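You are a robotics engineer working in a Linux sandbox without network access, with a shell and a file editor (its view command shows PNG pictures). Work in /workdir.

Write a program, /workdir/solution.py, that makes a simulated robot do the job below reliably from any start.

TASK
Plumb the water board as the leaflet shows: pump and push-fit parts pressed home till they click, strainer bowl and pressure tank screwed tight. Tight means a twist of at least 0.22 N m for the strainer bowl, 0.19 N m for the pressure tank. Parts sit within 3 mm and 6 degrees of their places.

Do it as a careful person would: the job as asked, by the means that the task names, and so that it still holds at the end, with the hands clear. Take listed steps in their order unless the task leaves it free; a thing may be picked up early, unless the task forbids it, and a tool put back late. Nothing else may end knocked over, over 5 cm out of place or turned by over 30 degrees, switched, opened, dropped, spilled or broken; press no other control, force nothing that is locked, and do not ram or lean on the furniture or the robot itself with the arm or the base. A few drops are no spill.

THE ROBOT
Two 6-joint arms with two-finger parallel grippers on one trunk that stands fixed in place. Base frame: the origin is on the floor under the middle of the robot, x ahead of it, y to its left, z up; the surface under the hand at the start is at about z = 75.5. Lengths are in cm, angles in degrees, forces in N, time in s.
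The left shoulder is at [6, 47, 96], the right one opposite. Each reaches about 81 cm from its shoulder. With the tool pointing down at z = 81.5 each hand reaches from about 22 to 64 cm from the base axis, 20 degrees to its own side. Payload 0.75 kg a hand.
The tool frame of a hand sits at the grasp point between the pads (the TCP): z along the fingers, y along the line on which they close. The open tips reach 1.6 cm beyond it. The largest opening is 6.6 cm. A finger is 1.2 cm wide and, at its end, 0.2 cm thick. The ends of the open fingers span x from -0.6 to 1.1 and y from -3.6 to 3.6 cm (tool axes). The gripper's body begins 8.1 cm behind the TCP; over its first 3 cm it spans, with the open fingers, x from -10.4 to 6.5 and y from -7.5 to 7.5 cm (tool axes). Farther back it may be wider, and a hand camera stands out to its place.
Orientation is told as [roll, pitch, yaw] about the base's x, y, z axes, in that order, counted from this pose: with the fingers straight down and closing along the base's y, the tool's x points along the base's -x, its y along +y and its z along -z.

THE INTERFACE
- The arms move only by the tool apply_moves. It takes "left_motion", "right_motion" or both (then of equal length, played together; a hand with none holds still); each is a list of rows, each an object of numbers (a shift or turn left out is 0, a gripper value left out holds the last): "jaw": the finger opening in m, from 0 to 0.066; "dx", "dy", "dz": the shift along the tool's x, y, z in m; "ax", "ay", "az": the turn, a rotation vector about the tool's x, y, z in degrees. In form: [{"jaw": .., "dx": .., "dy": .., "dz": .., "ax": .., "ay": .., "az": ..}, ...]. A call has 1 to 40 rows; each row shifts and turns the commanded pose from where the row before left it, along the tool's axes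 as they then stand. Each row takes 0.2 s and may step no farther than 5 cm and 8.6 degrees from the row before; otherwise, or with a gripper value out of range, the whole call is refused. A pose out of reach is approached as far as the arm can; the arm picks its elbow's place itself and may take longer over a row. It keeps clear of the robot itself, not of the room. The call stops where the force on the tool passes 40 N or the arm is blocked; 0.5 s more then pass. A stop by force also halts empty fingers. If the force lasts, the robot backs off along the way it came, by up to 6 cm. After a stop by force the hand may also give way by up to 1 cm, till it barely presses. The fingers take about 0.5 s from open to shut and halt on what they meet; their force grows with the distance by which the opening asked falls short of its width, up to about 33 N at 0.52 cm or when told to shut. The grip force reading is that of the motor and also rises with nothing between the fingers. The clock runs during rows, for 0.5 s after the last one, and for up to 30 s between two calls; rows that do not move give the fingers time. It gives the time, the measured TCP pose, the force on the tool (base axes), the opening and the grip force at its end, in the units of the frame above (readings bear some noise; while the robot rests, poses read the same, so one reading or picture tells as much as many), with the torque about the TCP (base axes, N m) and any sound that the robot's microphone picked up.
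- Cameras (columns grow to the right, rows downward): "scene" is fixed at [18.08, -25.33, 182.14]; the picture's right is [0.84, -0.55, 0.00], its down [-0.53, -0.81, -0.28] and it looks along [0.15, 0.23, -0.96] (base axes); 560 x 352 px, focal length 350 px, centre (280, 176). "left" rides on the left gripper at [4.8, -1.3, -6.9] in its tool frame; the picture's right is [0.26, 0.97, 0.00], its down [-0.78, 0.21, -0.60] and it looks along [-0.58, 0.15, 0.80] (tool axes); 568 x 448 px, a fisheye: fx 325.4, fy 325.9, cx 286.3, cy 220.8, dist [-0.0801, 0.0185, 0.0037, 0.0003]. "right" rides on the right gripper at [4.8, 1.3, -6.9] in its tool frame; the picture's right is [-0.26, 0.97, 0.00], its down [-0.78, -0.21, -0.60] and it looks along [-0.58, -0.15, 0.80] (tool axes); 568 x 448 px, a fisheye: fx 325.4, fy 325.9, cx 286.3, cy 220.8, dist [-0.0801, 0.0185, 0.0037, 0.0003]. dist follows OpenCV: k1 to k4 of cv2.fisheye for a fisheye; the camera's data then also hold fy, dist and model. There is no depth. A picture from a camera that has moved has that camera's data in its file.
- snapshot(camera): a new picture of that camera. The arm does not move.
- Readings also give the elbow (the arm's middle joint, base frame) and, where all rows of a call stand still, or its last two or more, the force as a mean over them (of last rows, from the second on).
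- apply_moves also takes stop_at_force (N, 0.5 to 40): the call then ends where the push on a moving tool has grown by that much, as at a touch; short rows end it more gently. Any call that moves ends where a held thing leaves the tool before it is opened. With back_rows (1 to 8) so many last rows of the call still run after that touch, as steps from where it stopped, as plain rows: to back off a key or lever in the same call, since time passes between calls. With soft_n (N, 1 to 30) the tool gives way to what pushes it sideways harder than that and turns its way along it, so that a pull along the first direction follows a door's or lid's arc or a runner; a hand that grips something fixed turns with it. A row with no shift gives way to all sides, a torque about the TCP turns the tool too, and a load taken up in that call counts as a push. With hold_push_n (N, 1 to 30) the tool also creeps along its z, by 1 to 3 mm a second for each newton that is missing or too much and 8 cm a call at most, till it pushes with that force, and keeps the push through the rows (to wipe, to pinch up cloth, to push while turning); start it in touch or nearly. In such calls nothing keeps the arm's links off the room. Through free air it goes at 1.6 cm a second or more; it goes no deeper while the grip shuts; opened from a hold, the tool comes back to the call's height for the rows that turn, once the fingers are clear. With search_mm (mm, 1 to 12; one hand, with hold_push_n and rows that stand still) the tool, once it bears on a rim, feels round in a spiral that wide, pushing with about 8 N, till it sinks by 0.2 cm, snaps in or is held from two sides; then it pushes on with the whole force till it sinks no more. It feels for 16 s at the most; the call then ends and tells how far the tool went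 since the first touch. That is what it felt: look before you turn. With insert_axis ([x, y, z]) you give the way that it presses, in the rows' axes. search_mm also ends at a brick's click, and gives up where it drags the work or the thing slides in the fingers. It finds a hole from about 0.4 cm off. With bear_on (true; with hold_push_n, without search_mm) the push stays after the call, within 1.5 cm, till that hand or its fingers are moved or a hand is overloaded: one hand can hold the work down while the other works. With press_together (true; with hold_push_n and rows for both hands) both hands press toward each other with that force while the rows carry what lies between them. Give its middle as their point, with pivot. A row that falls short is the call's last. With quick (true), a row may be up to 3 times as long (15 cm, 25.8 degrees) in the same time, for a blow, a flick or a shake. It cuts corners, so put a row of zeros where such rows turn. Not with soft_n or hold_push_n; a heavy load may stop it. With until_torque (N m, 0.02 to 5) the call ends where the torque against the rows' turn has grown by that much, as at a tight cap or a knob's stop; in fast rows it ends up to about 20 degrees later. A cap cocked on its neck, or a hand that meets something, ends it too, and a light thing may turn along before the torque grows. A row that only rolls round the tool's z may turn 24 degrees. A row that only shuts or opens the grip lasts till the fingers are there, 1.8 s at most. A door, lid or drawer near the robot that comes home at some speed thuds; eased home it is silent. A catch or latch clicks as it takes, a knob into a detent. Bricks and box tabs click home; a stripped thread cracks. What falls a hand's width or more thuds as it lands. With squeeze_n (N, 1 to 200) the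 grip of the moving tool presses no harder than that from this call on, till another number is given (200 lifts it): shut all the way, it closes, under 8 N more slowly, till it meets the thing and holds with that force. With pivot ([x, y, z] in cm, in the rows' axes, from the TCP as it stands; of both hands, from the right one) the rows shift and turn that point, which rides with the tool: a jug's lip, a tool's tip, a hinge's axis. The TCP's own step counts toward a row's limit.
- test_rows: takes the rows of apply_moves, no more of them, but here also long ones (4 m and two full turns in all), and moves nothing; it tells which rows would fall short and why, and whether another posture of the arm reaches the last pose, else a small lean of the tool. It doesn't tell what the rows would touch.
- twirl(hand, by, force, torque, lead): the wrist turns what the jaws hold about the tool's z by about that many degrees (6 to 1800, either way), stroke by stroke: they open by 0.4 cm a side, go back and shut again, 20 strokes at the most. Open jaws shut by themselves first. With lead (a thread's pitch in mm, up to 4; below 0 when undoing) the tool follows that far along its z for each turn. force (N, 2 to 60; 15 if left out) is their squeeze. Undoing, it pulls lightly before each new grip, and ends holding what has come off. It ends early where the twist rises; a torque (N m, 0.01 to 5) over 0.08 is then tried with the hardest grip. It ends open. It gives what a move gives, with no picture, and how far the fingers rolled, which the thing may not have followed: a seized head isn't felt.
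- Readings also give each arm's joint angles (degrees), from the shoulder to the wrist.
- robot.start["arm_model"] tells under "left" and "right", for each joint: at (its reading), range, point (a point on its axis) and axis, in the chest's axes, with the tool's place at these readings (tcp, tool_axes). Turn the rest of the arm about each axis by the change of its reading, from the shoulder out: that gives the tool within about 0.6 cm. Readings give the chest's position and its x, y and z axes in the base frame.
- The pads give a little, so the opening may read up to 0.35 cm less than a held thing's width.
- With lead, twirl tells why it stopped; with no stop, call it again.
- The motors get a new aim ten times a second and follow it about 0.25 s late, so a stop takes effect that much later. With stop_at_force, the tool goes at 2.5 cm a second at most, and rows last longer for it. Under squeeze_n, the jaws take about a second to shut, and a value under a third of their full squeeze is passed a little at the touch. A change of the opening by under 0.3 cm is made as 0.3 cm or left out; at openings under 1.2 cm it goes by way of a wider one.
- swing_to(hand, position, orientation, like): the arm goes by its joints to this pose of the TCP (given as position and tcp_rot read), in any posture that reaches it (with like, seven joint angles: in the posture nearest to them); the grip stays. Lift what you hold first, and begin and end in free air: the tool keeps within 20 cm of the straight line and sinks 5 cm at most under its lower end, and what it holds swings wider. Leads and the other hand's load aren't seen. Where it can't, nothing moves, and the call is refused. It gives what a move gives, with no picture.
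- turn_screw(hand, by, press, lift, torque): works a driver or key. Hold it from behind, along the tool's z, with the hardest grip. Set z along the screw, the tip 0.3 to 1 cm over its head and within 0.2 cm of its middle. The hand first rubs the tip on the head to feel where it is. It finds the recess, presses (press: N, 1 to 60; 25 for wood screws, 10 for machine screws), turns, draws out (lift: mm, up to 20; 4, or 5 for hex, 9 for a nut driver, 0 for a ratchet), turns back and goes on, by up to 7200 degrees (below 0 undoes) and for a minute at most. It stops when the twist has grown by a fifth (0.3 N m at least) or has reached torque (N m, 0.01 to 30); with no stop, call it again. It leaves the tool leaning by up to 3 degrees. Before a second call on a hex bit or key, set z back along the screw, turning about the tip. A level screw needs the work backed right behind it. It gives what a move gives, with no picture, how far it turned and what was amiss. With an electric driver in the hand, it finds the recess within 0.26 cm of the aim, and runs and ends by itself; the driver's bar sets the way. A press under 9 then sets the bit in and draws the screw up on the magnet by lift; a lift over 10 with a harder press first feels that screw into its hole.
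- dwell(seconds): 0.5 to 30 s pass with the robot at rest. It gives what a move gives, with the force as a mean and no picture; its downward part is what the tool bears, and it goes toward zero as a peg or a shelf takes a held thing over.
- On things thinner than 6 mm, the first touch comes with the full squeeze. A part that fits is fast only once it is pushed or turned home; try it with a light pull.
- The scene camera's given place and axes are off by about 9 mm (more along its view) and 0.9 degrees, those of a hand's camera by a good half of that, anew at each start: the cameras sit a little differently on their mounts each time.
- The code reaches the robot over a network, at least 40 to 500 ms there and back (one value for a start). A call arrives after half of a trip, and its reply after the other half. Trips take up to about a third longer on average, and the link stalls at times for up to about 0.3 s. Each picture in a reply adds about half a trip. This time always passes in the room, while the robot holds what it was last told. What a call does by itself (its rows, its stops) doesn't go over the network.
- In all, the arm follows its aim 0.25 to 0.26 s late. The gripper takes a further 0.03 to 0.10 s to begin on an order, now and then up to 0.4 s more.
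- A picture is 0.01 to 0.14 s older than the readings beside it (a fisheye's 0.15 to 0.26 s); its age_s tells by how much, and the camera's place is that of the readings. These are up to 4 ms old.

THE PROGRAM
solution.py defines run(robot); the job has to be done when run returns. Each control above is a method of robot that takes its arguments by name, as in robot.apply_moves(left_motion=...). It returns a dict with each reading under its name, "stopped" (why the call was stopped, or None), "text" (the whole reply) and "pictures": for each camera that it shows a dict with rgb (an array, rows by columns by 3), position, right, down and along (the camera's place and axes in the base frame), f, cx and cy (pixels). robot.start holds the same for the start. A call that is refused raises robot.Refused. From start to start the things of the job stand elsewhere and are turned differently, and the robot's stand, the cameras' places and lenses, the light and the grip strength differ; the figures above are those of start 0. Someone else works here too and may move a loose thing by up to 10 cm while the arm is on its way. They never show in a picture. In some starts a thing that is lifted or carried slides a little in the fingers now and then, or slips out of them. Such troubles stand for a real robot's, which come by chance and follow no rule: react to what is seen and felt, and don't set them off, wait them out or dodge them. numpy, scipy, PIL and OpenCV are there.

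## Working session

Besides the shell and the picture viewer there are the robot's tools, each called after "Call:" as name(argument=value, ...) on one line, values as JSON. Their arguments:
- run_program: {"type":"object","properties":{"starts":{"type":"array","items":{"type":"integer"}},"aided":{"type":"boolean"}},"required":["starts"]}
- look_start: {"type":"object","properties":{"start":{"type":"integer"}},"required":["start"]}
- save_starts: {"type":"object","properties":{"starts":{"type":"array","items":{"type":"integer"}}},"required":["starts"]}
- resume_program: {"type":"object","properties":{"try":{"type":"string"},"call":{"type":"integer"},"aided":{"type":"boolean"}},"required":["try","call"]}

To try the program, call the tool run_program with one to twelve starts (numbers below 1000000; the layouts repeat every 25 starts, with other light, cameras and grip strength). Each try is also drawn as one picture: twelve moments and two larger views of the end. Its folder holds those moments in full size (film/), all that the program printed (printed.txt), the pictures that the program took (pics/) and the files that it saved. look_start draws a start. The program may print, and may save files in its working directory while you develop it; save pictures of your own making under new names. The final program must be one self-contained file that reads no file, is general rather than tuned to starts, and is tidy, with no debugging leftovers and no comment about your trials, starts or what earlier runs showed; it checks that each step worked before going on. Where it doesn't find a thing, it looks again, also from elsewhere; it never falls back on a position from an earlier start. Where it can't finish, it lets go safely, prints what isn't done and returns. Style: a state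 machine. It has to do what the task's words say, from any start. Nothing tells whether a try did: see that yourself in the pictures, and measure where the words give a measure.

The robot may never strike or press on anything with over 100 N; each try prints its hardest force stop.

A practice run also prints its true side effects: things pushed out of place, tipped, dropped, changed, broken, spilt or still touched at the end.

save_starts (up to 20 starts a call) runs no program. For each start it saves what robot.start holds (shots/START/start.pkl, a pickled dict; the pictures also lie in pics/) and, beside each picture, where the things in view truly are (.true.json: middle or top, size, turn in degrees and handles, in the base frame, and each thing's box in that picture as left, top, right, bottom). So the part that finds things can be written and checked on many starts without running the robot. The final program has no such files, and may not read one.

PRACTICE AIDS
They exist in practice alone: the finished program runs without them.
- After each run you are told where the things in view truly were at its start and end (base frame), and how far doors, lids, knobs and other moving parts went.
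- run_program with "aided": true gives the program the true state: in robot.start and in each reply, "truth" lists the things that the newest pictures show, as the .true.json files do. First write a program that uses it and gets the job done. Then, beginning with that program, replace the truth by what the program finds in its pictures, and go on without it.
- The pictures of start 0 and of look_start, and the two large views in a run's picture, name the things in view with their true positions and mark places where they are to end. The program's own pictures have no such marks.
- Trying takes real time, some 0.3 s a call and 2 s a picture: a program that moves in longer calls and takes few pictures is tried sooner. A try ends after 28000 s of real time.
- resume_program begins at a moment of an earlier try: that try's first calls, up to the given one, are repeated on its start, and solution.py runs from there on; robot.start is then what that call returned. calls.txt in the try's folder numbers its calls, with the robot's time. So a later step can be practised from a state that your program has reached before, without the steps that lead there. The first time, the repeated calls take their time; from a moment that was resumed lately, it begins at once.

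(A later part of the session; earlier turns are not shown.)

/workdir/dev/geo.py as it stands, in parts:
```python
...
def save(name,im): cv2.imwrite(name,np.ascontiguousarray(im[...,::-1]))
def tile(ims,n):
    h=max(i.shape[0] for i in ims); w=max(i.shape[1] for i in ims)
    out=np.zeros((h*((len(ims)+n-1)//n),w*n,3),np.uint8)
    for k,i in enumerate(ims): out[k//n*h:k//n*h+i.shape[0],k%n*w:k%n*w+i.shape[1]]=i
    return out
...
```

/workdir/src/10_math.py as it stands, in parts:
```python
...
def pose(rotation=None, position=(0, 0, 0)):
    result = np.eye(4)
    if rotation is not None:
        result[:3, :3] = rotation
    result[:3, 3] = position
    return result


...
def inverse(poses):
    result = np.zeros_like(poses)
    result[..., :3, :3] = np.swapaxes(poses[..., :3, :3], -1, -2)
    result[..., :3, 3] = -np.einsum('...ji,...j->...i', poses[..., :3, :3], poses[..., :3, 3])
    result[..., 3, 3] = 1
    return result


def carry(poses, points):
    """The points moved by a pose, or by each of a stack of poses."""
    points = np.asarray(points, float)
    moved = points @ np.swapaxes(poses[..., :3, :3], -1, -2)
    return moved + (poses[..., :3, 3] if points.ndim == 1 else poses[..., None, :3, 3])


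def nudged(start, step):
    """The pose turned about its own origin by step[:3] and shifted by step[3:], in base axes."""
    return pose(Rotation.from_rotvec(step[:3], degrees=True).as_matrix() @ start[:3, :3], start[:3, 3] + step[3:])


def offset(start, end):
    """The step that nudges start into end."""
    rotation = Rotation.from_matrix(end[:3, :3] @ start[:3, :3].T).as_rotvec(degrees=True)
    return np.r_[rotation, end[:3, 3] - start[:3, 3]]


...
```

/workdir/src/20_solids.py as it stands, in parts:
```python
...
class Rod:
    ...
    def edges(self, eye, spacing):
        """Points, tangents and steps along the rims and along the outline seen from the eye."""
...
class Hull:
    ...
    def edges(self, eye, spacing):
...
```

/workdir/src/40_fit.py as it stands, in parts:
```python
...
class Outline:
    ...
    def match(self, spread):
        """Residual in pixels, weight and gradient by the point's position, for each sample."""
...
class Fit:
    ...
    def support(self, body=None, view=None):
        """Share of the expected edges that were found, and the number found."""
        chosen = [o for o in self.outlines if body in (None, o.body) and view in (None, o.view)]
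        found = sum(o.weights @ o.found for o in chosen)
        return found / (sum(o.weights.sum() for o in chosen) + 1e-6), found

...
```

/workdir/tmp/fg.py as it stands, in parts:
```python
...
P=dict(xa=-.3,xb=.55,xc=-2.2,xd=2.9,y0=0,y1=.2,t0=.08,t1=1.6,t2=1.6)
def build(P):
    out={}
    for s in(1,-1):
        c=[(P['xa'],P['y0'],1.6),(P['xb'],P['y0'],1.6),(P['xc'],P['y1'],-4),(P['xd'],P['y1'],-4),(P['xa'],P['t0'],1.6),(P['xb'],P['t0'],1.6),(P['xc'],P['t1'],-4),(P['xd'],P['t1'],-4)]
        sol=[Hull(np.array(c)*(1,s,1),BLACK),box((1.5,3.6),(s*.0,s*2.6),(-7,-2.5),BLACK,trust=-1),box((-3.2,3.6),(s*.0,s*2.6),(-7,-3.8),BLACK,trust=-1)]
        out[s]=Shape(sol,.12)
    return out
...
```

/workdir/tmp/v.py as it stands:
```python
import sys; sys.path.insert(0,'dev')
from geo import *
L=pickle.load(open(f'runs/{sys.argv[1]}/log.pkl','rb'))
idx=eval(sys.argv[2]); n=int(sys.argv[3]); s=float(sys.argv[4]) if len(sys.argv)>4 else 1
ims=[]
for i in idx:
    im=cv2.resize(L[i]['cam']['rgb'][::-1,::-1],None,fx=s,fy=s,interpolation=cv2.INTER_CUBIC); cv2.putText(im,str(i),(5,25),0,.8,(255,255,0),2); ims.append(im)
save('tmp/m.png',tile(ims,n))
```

View /workdir/tmp/m.png

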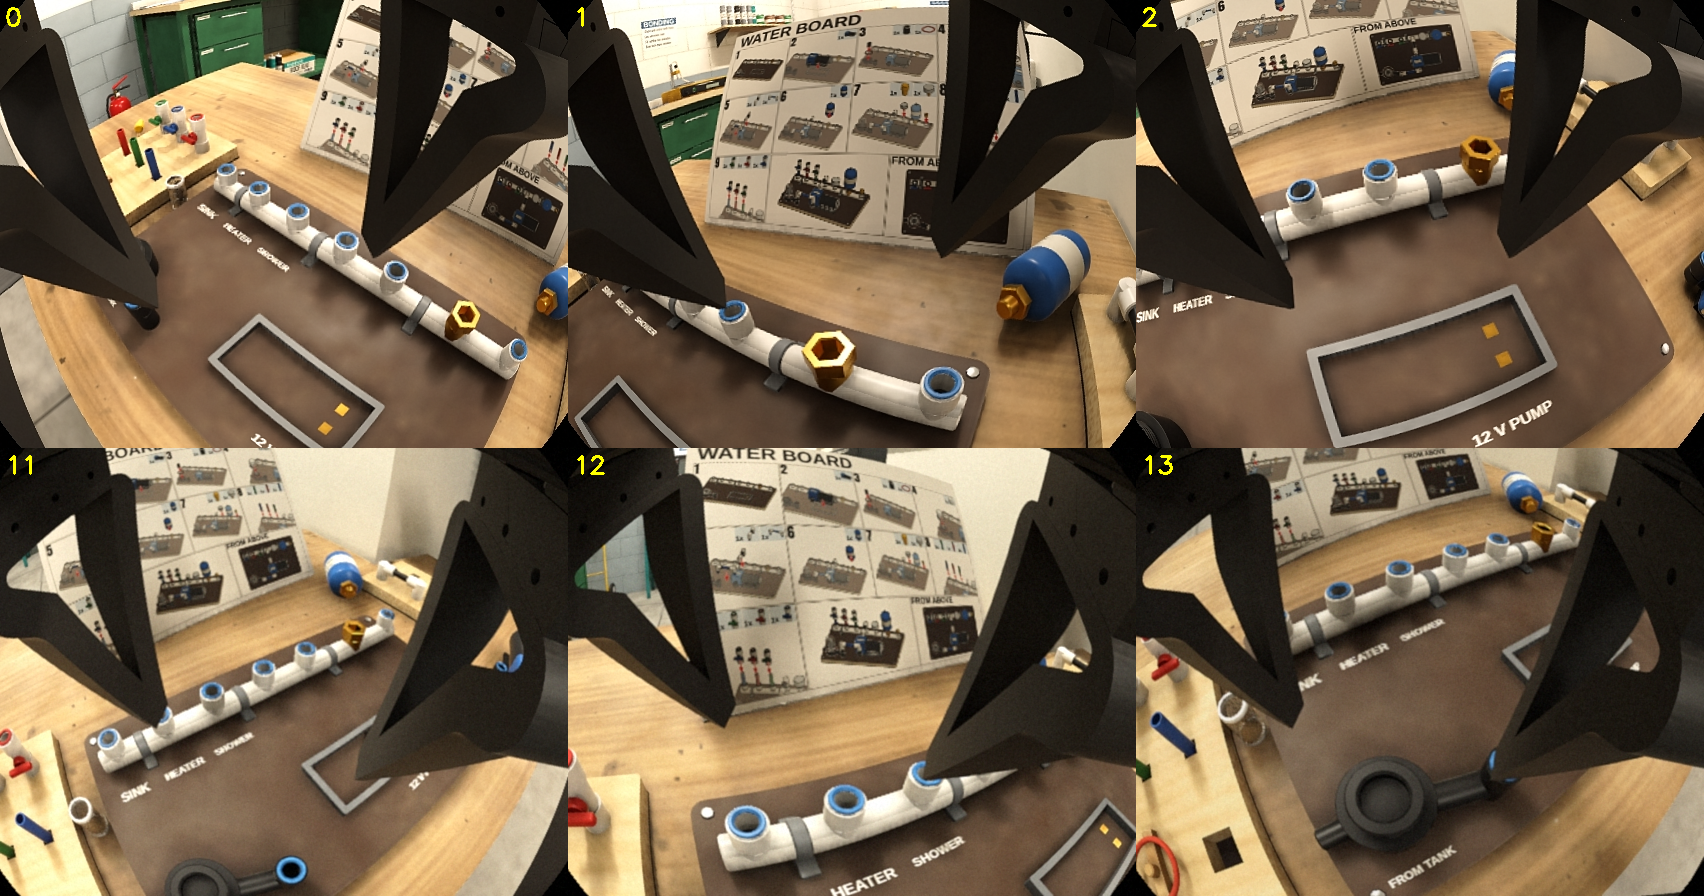

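View /workdir/start0/pics/000_scene.png

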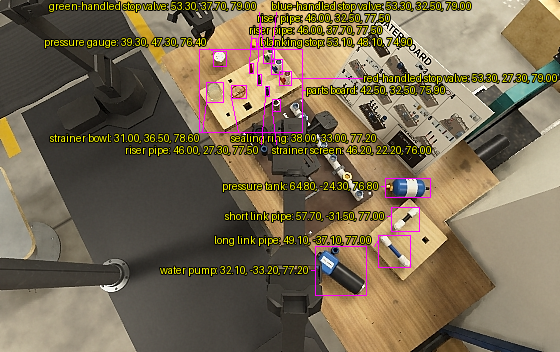

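```bash
cd /workdir; python3 tmp/v.py 006_start0 "[3,4,5,6,7,8,9,10,14]" 3; cp tmp/m.png tmp/m2.png;  python3 tmp/v.py 006_start0 "range(15,27)" 4
```

```text
(no output)
```

View /workdir/tmp/m2.png

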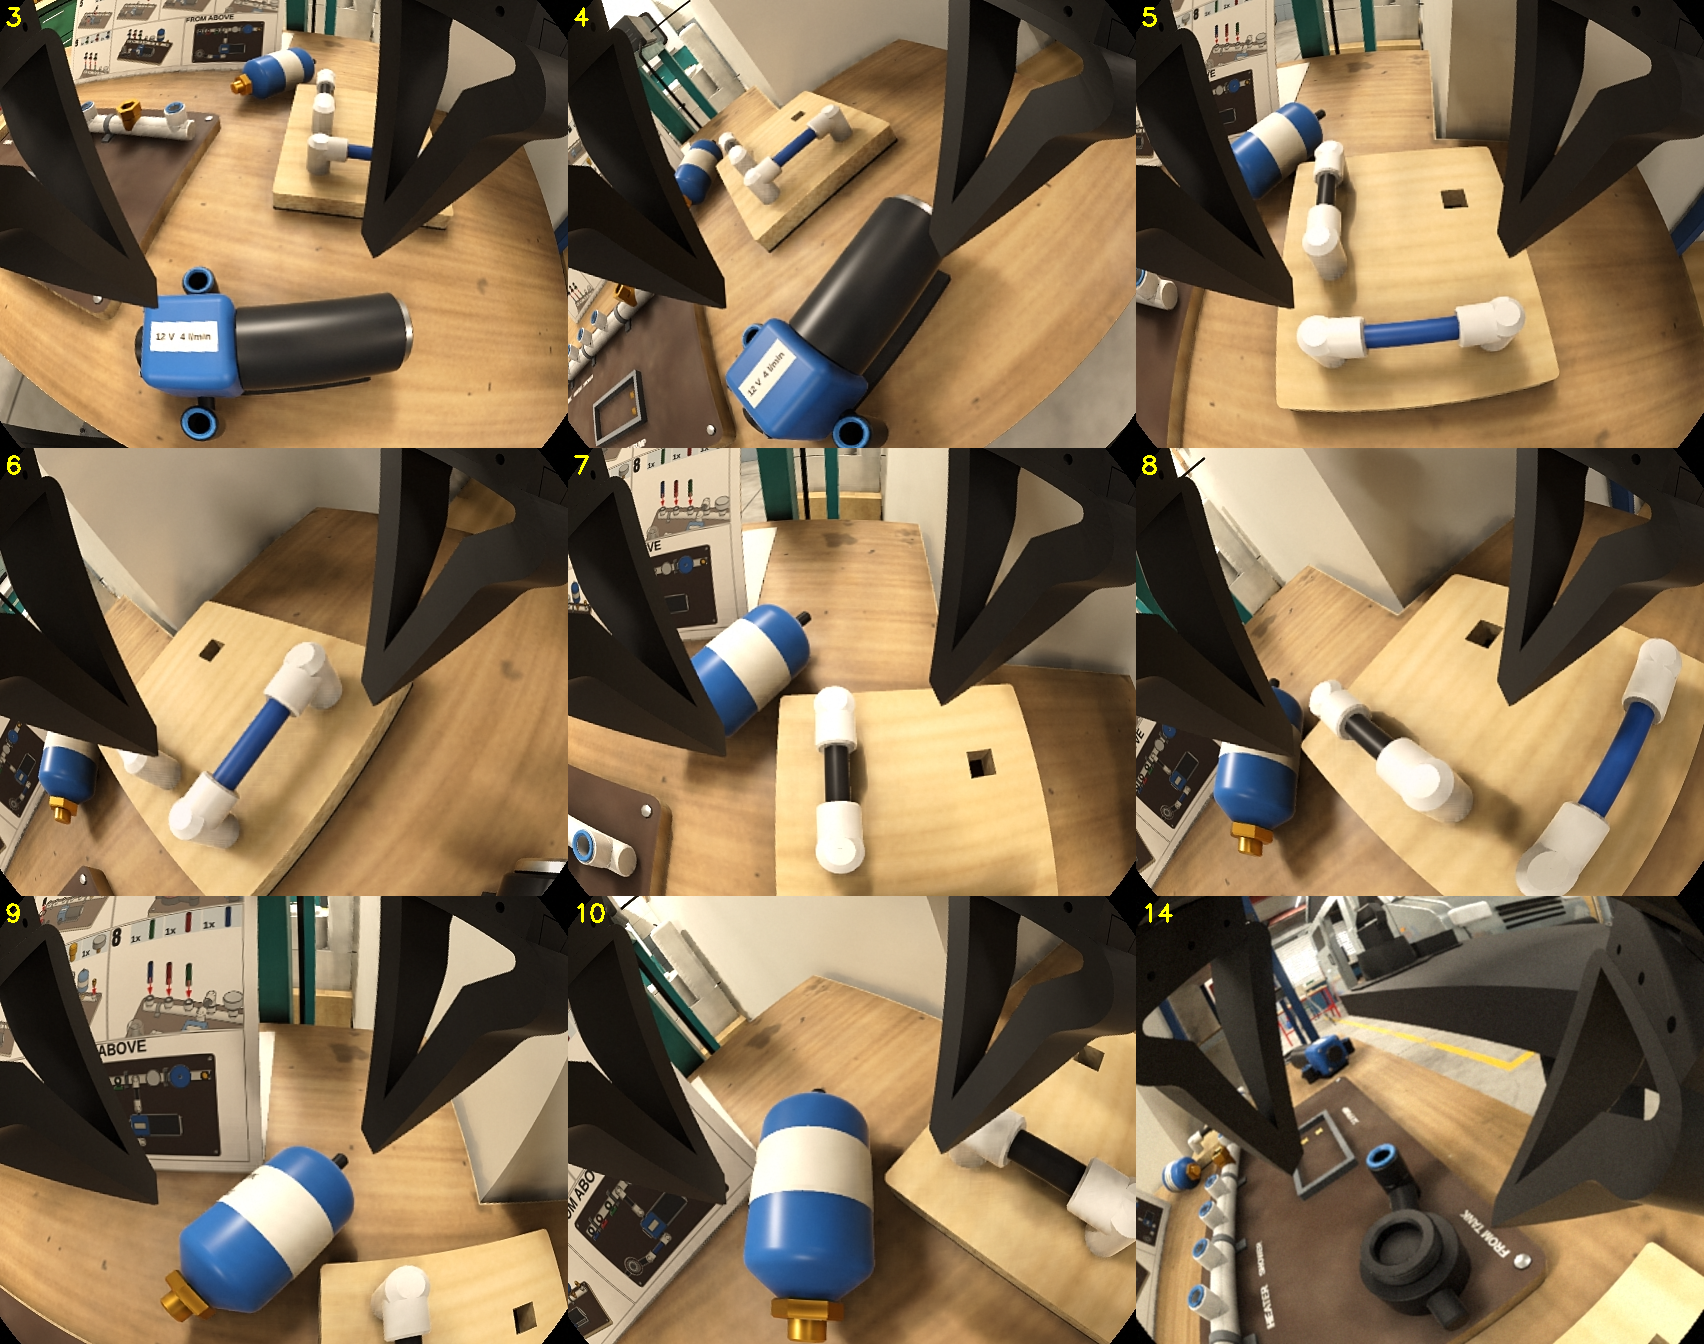

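View /workdir/tmp/m.png

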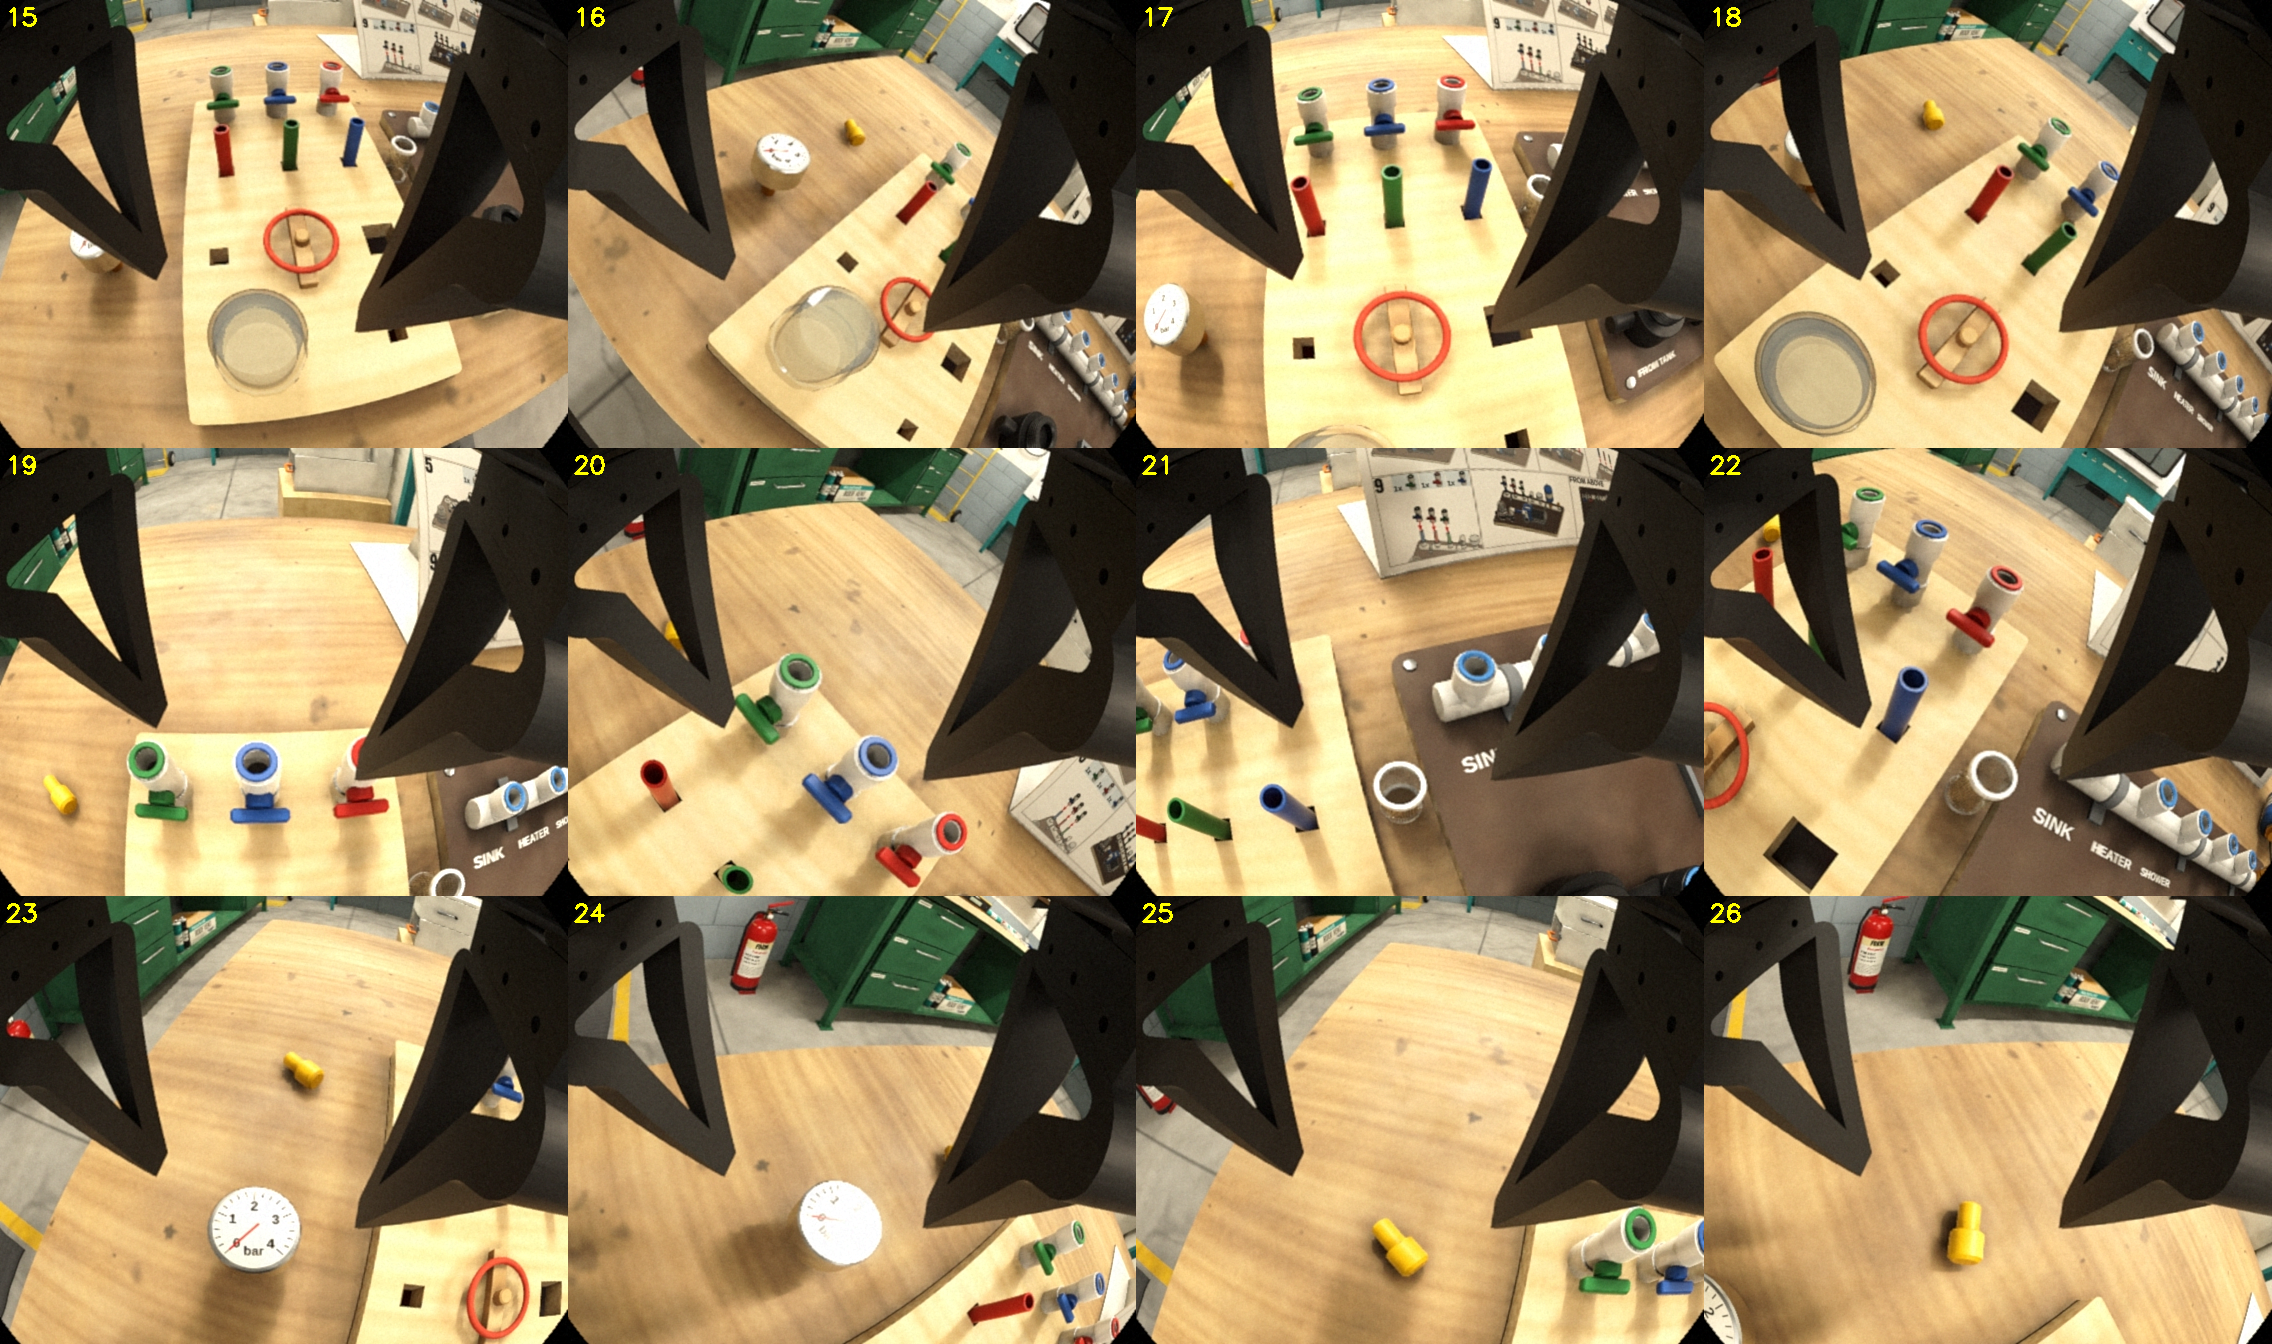

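```bash
cd /workdir; cat > dev/dims.py <<'EOF'
from S import *
from scipy.spatial import cKDTree
def fit_dims(build,P,free,groups,spreads=(4,2.5,1.5,1.3,1.3),prior=.3,verbose=True):
    """build(P)->{key:Shape}; groups: list of dict(views,bodies,free,others); bodies carry .key"""
    P0=dict(P); anchors=[g.setdefault('anchors',{t:t.pose.copy() for t in g['free']}) for g in groups]
    for sp in spreads:
        sh=build(P); pert=[build({**P,k:P[k]+1e-5}) for k in free]
        n=len(free); H=np.eye(n)/prior**2; b=np.array([(P0[k]-P[k])/prior**2 for k in free]); fits=[]; ss=0;sw=0; back=[]
        for g,an in zip(groups,anchors):
            for body in g['bodies']+g.get('others',[]):
                if hasattr(body,'key'): body.shape=sh[body.key]
            f=Fit(g['views'],g['bodies'],g['free'],g.get('others',[]),spreads=(sp,),anchors=an); fits.append(f)
            m=6*len(f.things); Hpp=np.zeros((n,n)); Hpx=np.zeros((n,m)); bp=np.zeros(n); Hxx=np.zeros((m,m)); bx=np.zeros(m)
            for o in f.outlines:
                s=max(sp*.7,1.2); mis,w,gr,pts=o.match(s); eye=carry(inverse(o.body.pose),o.view.position)
                Jp=np.zeros((len(o),n))
                if hasattr(o.body,'key'):
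                  base=o.body.shape.edges(eye)[0]; idx=cKDTree(base).query(o.local)[1]
                  for k in range(n):
                    q=pert[k][o.body.key].edges(eye)[0]
                    if q.shape==base.shape:
                        d=(q[idx]-base[idx])/1e-5
                        if abs(d).max()<50: Jp[:,k]=dot(d@o.body.pose[:3,:3].T,gr)
                Jx=np.zeros((len(o),m))
                for t,sg in((o.body,1),(o.view,-1)):
                    if t in f.free:
                        a=6*f.things.index(t); Jx[:,a:a+3]=sg*np.radians(np.cross(pts-t.position,gr)); Jx[:,a+3:a+6]=sg*gr
                w2=w/(.8*s)**2; W=Jp.T*w2; Hpp+=W@Jp; Hpx+=W@Jx; bp+=W@mis; ss+=w@mis**2; sw+=w.sum(); Hxx+=(Jx.T*w2)@Jx; bx+=(Jx.T*w2)@mis
            for i,t in enumerate(f.things):
                k=slice(6*i,6*i+6); Hxx[k,k]+=f.free[t]; bx[k]+=f.free[t]@offset(t.pose,f.anchors[t])
            K=np.linalg.solve(Hxx,Hpx.T); H+=Hpp-Hpx@K; b+=bp-K.T@bx; back.append((f,K,np.linalg.solve(Hxx,bx)))
        d=np.linalg.solve(H,b) if n else np.zeros(0)
        for k,v in zip(free,d): P[k]=float(P[k]+v)
        for f,K,x in back:
            for t,st in zip(f.things,(x-K@d).reshape(-1,6)): t.pose=nudged(t.pose,st)
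        if verbose: print('spread',sp,'rms',round((ss/sw)**.5,3),'support',np.round([f.support()[0] for f in fits][:24],2))
    sd=np.sqrt(np.diag(np.linalg.inv(H))) if n else []
    print(', '.join(f'{k}={P[k]:.3f}({s:.3f})' for k,s in zip(free,sd)))
    return fits
EOF
time python3 tmp/fg.py
```

```text
spread 6 rms 3.166 support [0.6  0.62 0.61 0.72 0.71 0.85 0.7  0.77 0.67 0.83 0.52 0.69 0.68 0.73 0.68 0.78 0.66 0.77 0.68 0.8  0.56 0.77 0.75 0.78]
spread 4 rms 1.291 support [0.63 0.81 0.76 0.76 0.84 0.92 0.82 0.89 0.75 0.98 0.64 0.83 0.81 0.91 0.74 0.85 0.76 0.92 0.82 0.98 0.61 0.71 0.86 0.93]
spread 3 rms 0.712 support [0.65 0.85 0.78 0.81 0.85 0.91 0.87 0.87 0.75 1.   0.65 0.83 0.84 0.92 0.83 0.89 0.8  0.93 0.86 0.99 0.63 0.87 0.9  0.91]
spread 2 rms 0.389 support [0.68 0.83 0.75 0.85 0.83 0.92 0.86 0.85 0.74 0.99 0.63 0.85 0.85 0.92 0.87 0.89 0.81 0.94 0.88 0.98 0.62 0.89 0.89 0.93]
spread 2 rms 0.295 support [0.7  0.85 0.76 0.85 0.84 0.92 0.88 0.86 0.75 1.   0.64 0.86 0.86 0.92 0.87 0.89 0.82 0.95 0.88 0.98 0.62 0.89 0.9  0.93]
spread 1.5 rms 0.267 support [0.7  0.85 0.76 0.85 0.84 0.92 0.88 0.86 0.75 1.   0.65 0.86 0.87 0.92 0.88 0.89 0.82 0.94 0.88 0.98 0.61 0.89 0.9  0.93]
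spread 1.5 rms 0.266 support [0.7  0.85 0.76 0.84 0.84 0.92 0.88 0.86 0.75 1.   0.65 0.86 0.86 0.92 0.89 0.88 0.82 0.94 0.89 0.99 0.61 0.89 0.9  0.93]
xa=-0.085(0.033), xb=0.955(0.033), xc=-1.967(0.037), xd=2.049(0.036), y1=0.481(0.009), t0=-0.000(0.001), t1=2.587(0.056)
[ 0.06 -0.08 -0.16  0.03 -0.01 -0.01] [0.29 0.25 0.33 0.34 0.3  0.49] [-0.2   0.07  0.19 -0.03  0.04 -0.07] [0.32 0.23 0.31 0.4  0.33 0.51]
real	0m15.285s
user	0m14.559s
sys	0m0.692s
```

View /workdir/tmp/m.png

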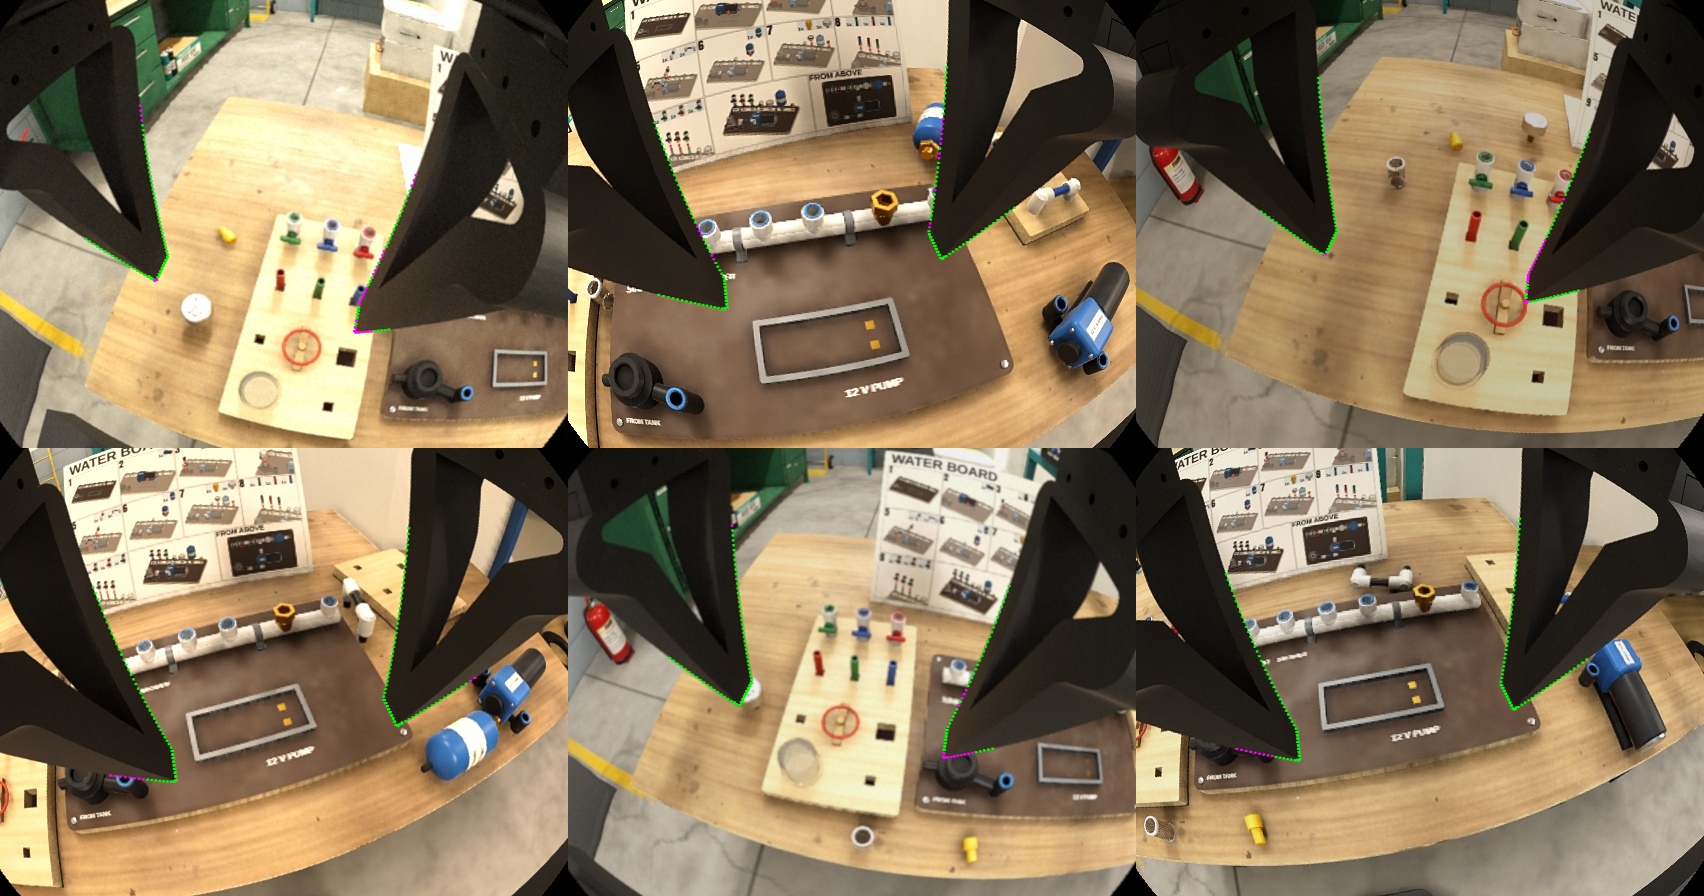

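```bash
cd /workdir; cat > tmp/z.py <<'EOF'
import sys; sys.path.insert(0,'dev')
from geo import *
# python3 tmp/z.py "[(start,idx,cx,cy,r),..]" ncols size   (coords in flipped picture)
C={}
ims=[]; S=int(sys.argv[3])
for s,i,x,y,r in eval(sys.argv[1]):
    if s not in C: C[s]=pickle.load(open(f'runs/006_start{s}/log.pkl','rb'))
    im=C[s][i]['cam']['rgb'][::-1,::-1]; x=int(np.clip(x,r,568-r)); y=int(np.clip(y,r,448-r))
    im=im[y-r:y+r,x-r:x+r].astype(np.float32)/255
    im=(im**float(sys.argv[4]) if len(sys.argv)>4 else im)
    ims.append(cv2.resize((im*255).astype(np.uint8),(S,S),interpolation=cv2.INTER_LANCZOS4))
save('tmp/m.png',tile(ims,int(sys.argv[2])))
EOF
python3 tmp/v.py 006_start4 "[0,1,2,11,12,13,14,3]" 4; cp tmp/m.png tmp/m2.png
python3 tmp/z.py "[(0,1,260,355,60),(0,1,380,380,60),(0,12,190,375,60),(0,13,270,350,110),(0,14,270,340,110),(0,2,300,350,130)]" 3 560 .65
```

```text
(no output)
```

View /workdir/tmp/m.png

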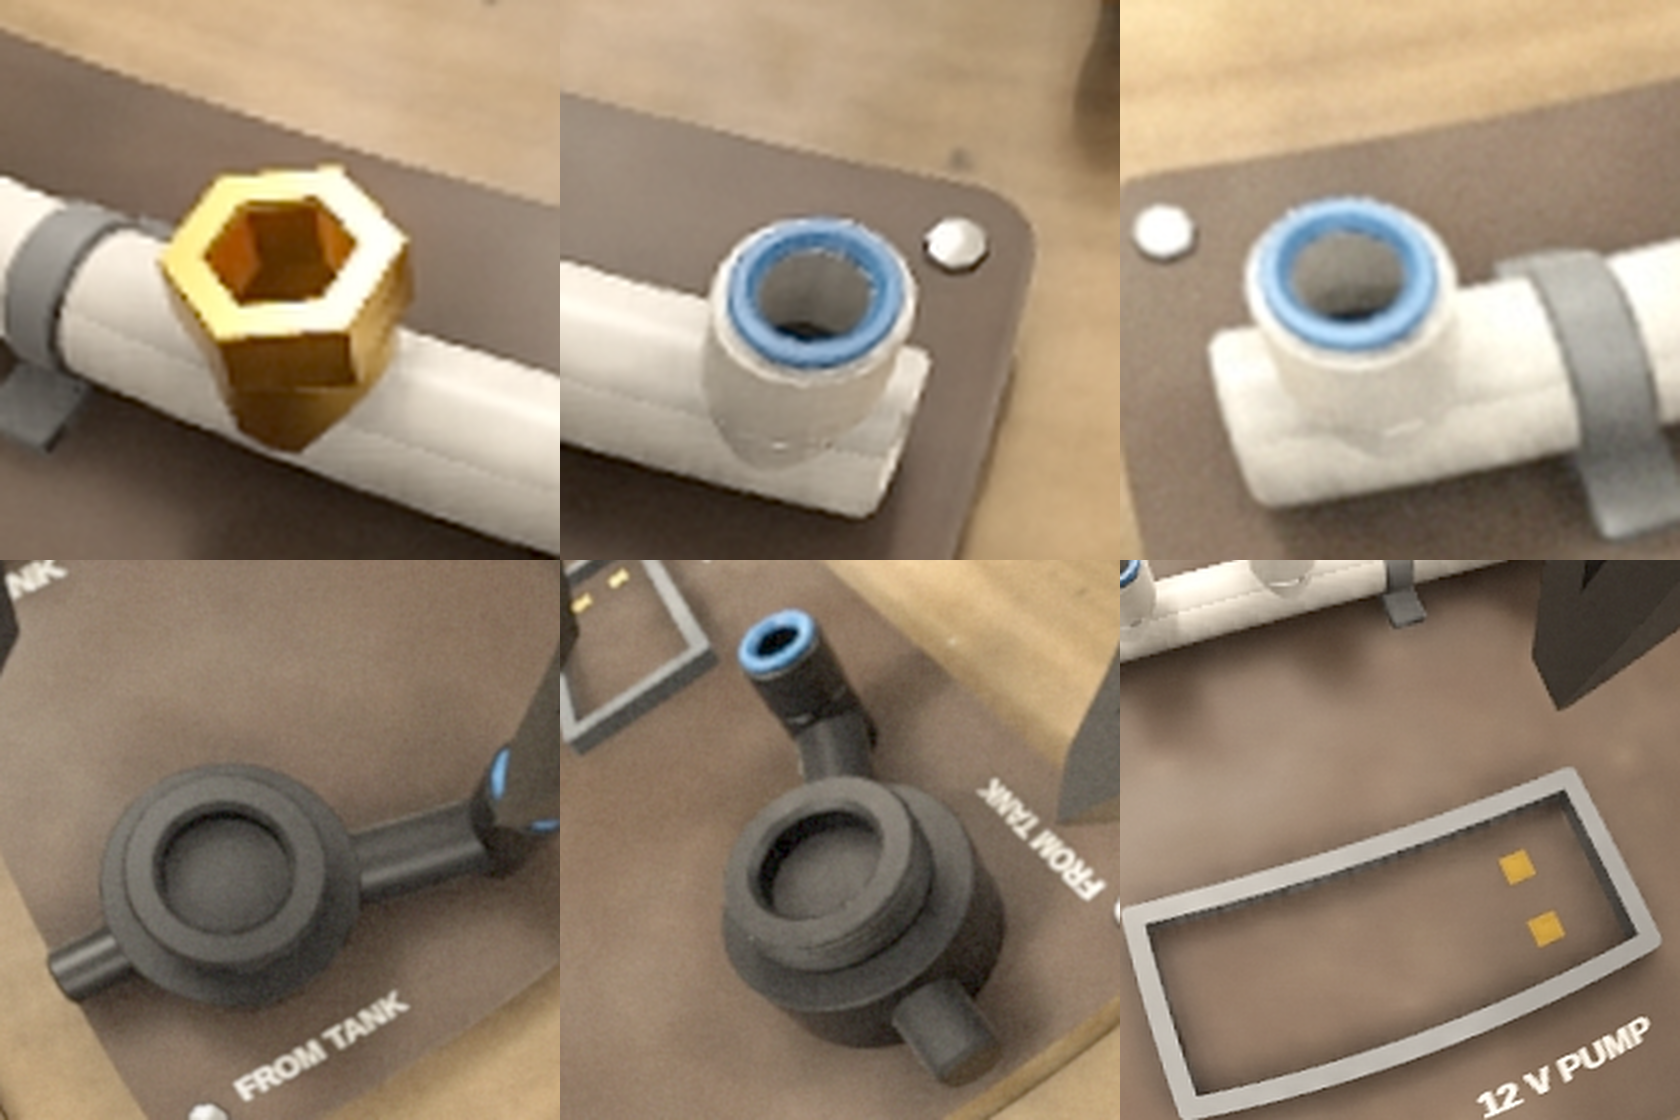

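View /workdir/tmp/m2.png

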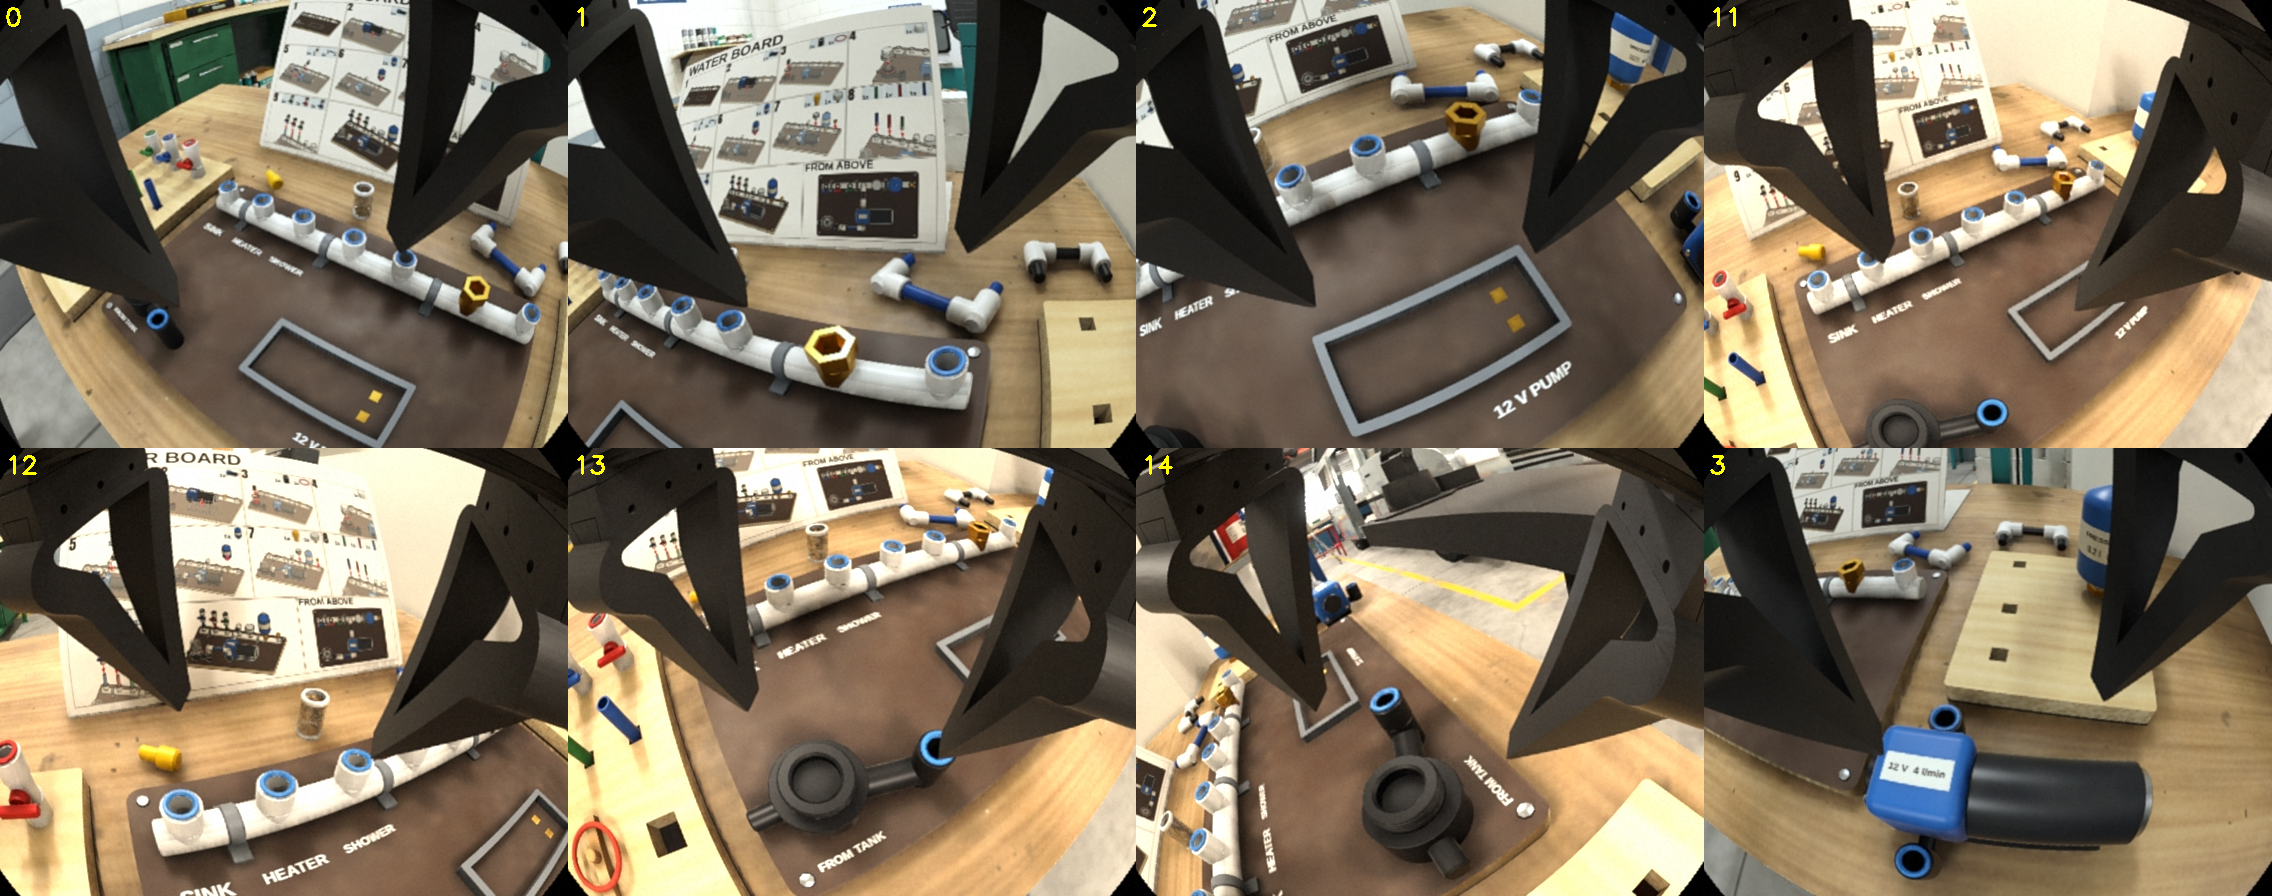

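```bash
cd /workdir; python3 tmp/v.py 006_start4 "[4,5,6,7,8,9,10,15]" 4; cp tmp/m.png tmp/m2.png;  python3 tmp/v.py 006_start24 "[3,4,9,10,15,16,23,24]" 4; python3 - <<'EOF'
import cv2,numpy as np
cv2.imwrite('tmp/m.png',np.vstack([cv2.imread('tmp/m2.png'),cv2.imread('tmp/m.png')]))
import pickle
for s in (4,24):
    L=pickle.load(open(f'runs/006_start{s}/log.pkl','rb')); d={}
    for l in L:
        for t in l['truth']: d[t['name'],tuple(t['centre'])]=t
    if s==4:
        for t in d.values(): print({k:v for k,v in t.items() if k not in('box','boxes')})
EOF
```

```text
{'name': 'sealing ring', 'centre': [42.4, 32.2, 77.2], 'size': [5.0, 5.0, 0.4], 'yaw': -89.0, 'tilt': 0, 'foot_top_z': [77.0, 77.4]}
{'name': 'strainer screen', 'centre': [64.5, 4.2, 76.0], 'size': [2.4, 2.4, 4.0], 'yaw': -15.0, 'tilt': 0, 'foot_top_z': [74.0, 78.0]}
{'name': 'water pump', 'centre': [37.1, -30.5, 77.2], 'size': [15.6, 11.2, 6.4], 'yaw': -87.0, 'tilt': 0, 'foot_top_z': [74.0, 80.4]}
{'name': 'strainer bowl', 'centre': [35.3, 35.6, 78.6], 'size': [5.2, 5.2, 4.8], 'yaw': -89.0, 'tilt': 0, 'foot_top_z': [76.2, 81.0]}
{'name': 'long link pipe', 'centre': [66.3, -15.8, 75.0], 'size': [11.1, 2.1, 5.1], 'yaw': -113.0, 'tilt': 90, 'foot_top_z': [74.0, 76.1]}
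{'name': 'short link pipe', 'centre': [70.7, -28.7, 75.0], 'size': [2.1, 9.6, 5.1], 'yaw': 1.0, 'tilt': 90, 'foot_top_z': [74.0, 76.1]}
{'name': 'pressure tank', 'centre': [58.5, -36.5, 81.9], 'size': [5.6, 5.6, 13.4], 'yaw': -90.0, 'tilt': 0, 'foot_top_z': [75.2, 88.6]}
{'name': 'pressure gauge', 'centre': [46.0, 46.4, 76.4], 'size': [4.2, 4.2, 4.7], 'yaw': 160.0, 'tilt': 0, 'foot_top_z': [74.0, 78.7]}
{'name': 'blanking stop', 'centre': [64.0, 17.5, 74.9], 'size': [1.8, 1.8, 3.3], 'yaw': 59.0, 'tilt': 90, 'foot_top_z': [74.0, 75.8]}
{'name': 'riser pipe', 'centre': [50.5, 26.7, 77.5], 'size': [1.2, 1.2, 6.2], 'yaw': -89.0, 'tilt': 0, 'foot_top_z': [74.4, 80.6]}
{'name': 'riser pipe', 'centre': [50.3, 37.1, 77.5], 'size': [1.2, 1.2, 6.2], 'yaw': -89.0, 'tilt': 0, 'foot_top_z': [74.4, 80.6]}
{'name': 'riser pipe', 'centre': [50.4, 31.9, 77.5], 'size': [1.2, 1.2, 6.2], 'yaw': -89.0, 'tilt': 0, 'foot_top_z': [74.4, 80.6]}
{'name': 'blue-handled stop valve', 'centre': [57.7, 32.0, 79.0], 'size': [3.0, 3.5, 5.6], 'yaw': -89.0, 'tilt': 0, 'foot_top_z': [76.2, 81.8]}
{'name': 'red-handled stop valve', 'centre': [57.8, 26.8, 79.0], 'size': [3.0, 3.5, 5.6], 'yaw': -89.0, 'tilt': 0, 'foot_top_z': [76.2, 81.8]}
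{'name': 'green-handled stop valve', 'centre': [57.7, 37.2, 79.0], 'size': [3.0, 3.5, 5.6], 'yaw': -89.0, 'tilt': 0, 'foot_top_z': [76.2, 81.8]}
{'name': 'parts board', 'centre': [46.9, 31.8, 75.9], 'size': [17.0, 31.0, 3.8], 'yaw': -89.0, 'tilt': 0, 'foot_top_z': [74.0, 77.8]}
{'name': 'parts board', 'centre': [54.5, -32.5, 75.1], 'size': [16.0, 19.0, 2.2], 'yaw': -90.0, 'tilt': 0, 'foot_top_z': [74.0, 76.2]}
{'name': 'pressure tank', 'centre': [58.3, -36.5, 81.9], 'size': [5.6, 5.6, 13.4], 'yaw': -90.0, 'tilt': 2, 'foot_top_z': [75.2, 88.7]}
{'name': 'leaflet', 'centre': [81.8, 5.6, 87.3], 'size': [42.0, 19.3, 26.5], 'yaw': -88.0, 'tilt': 0, 'foot_top_z': [74.0, 100.5]}
```

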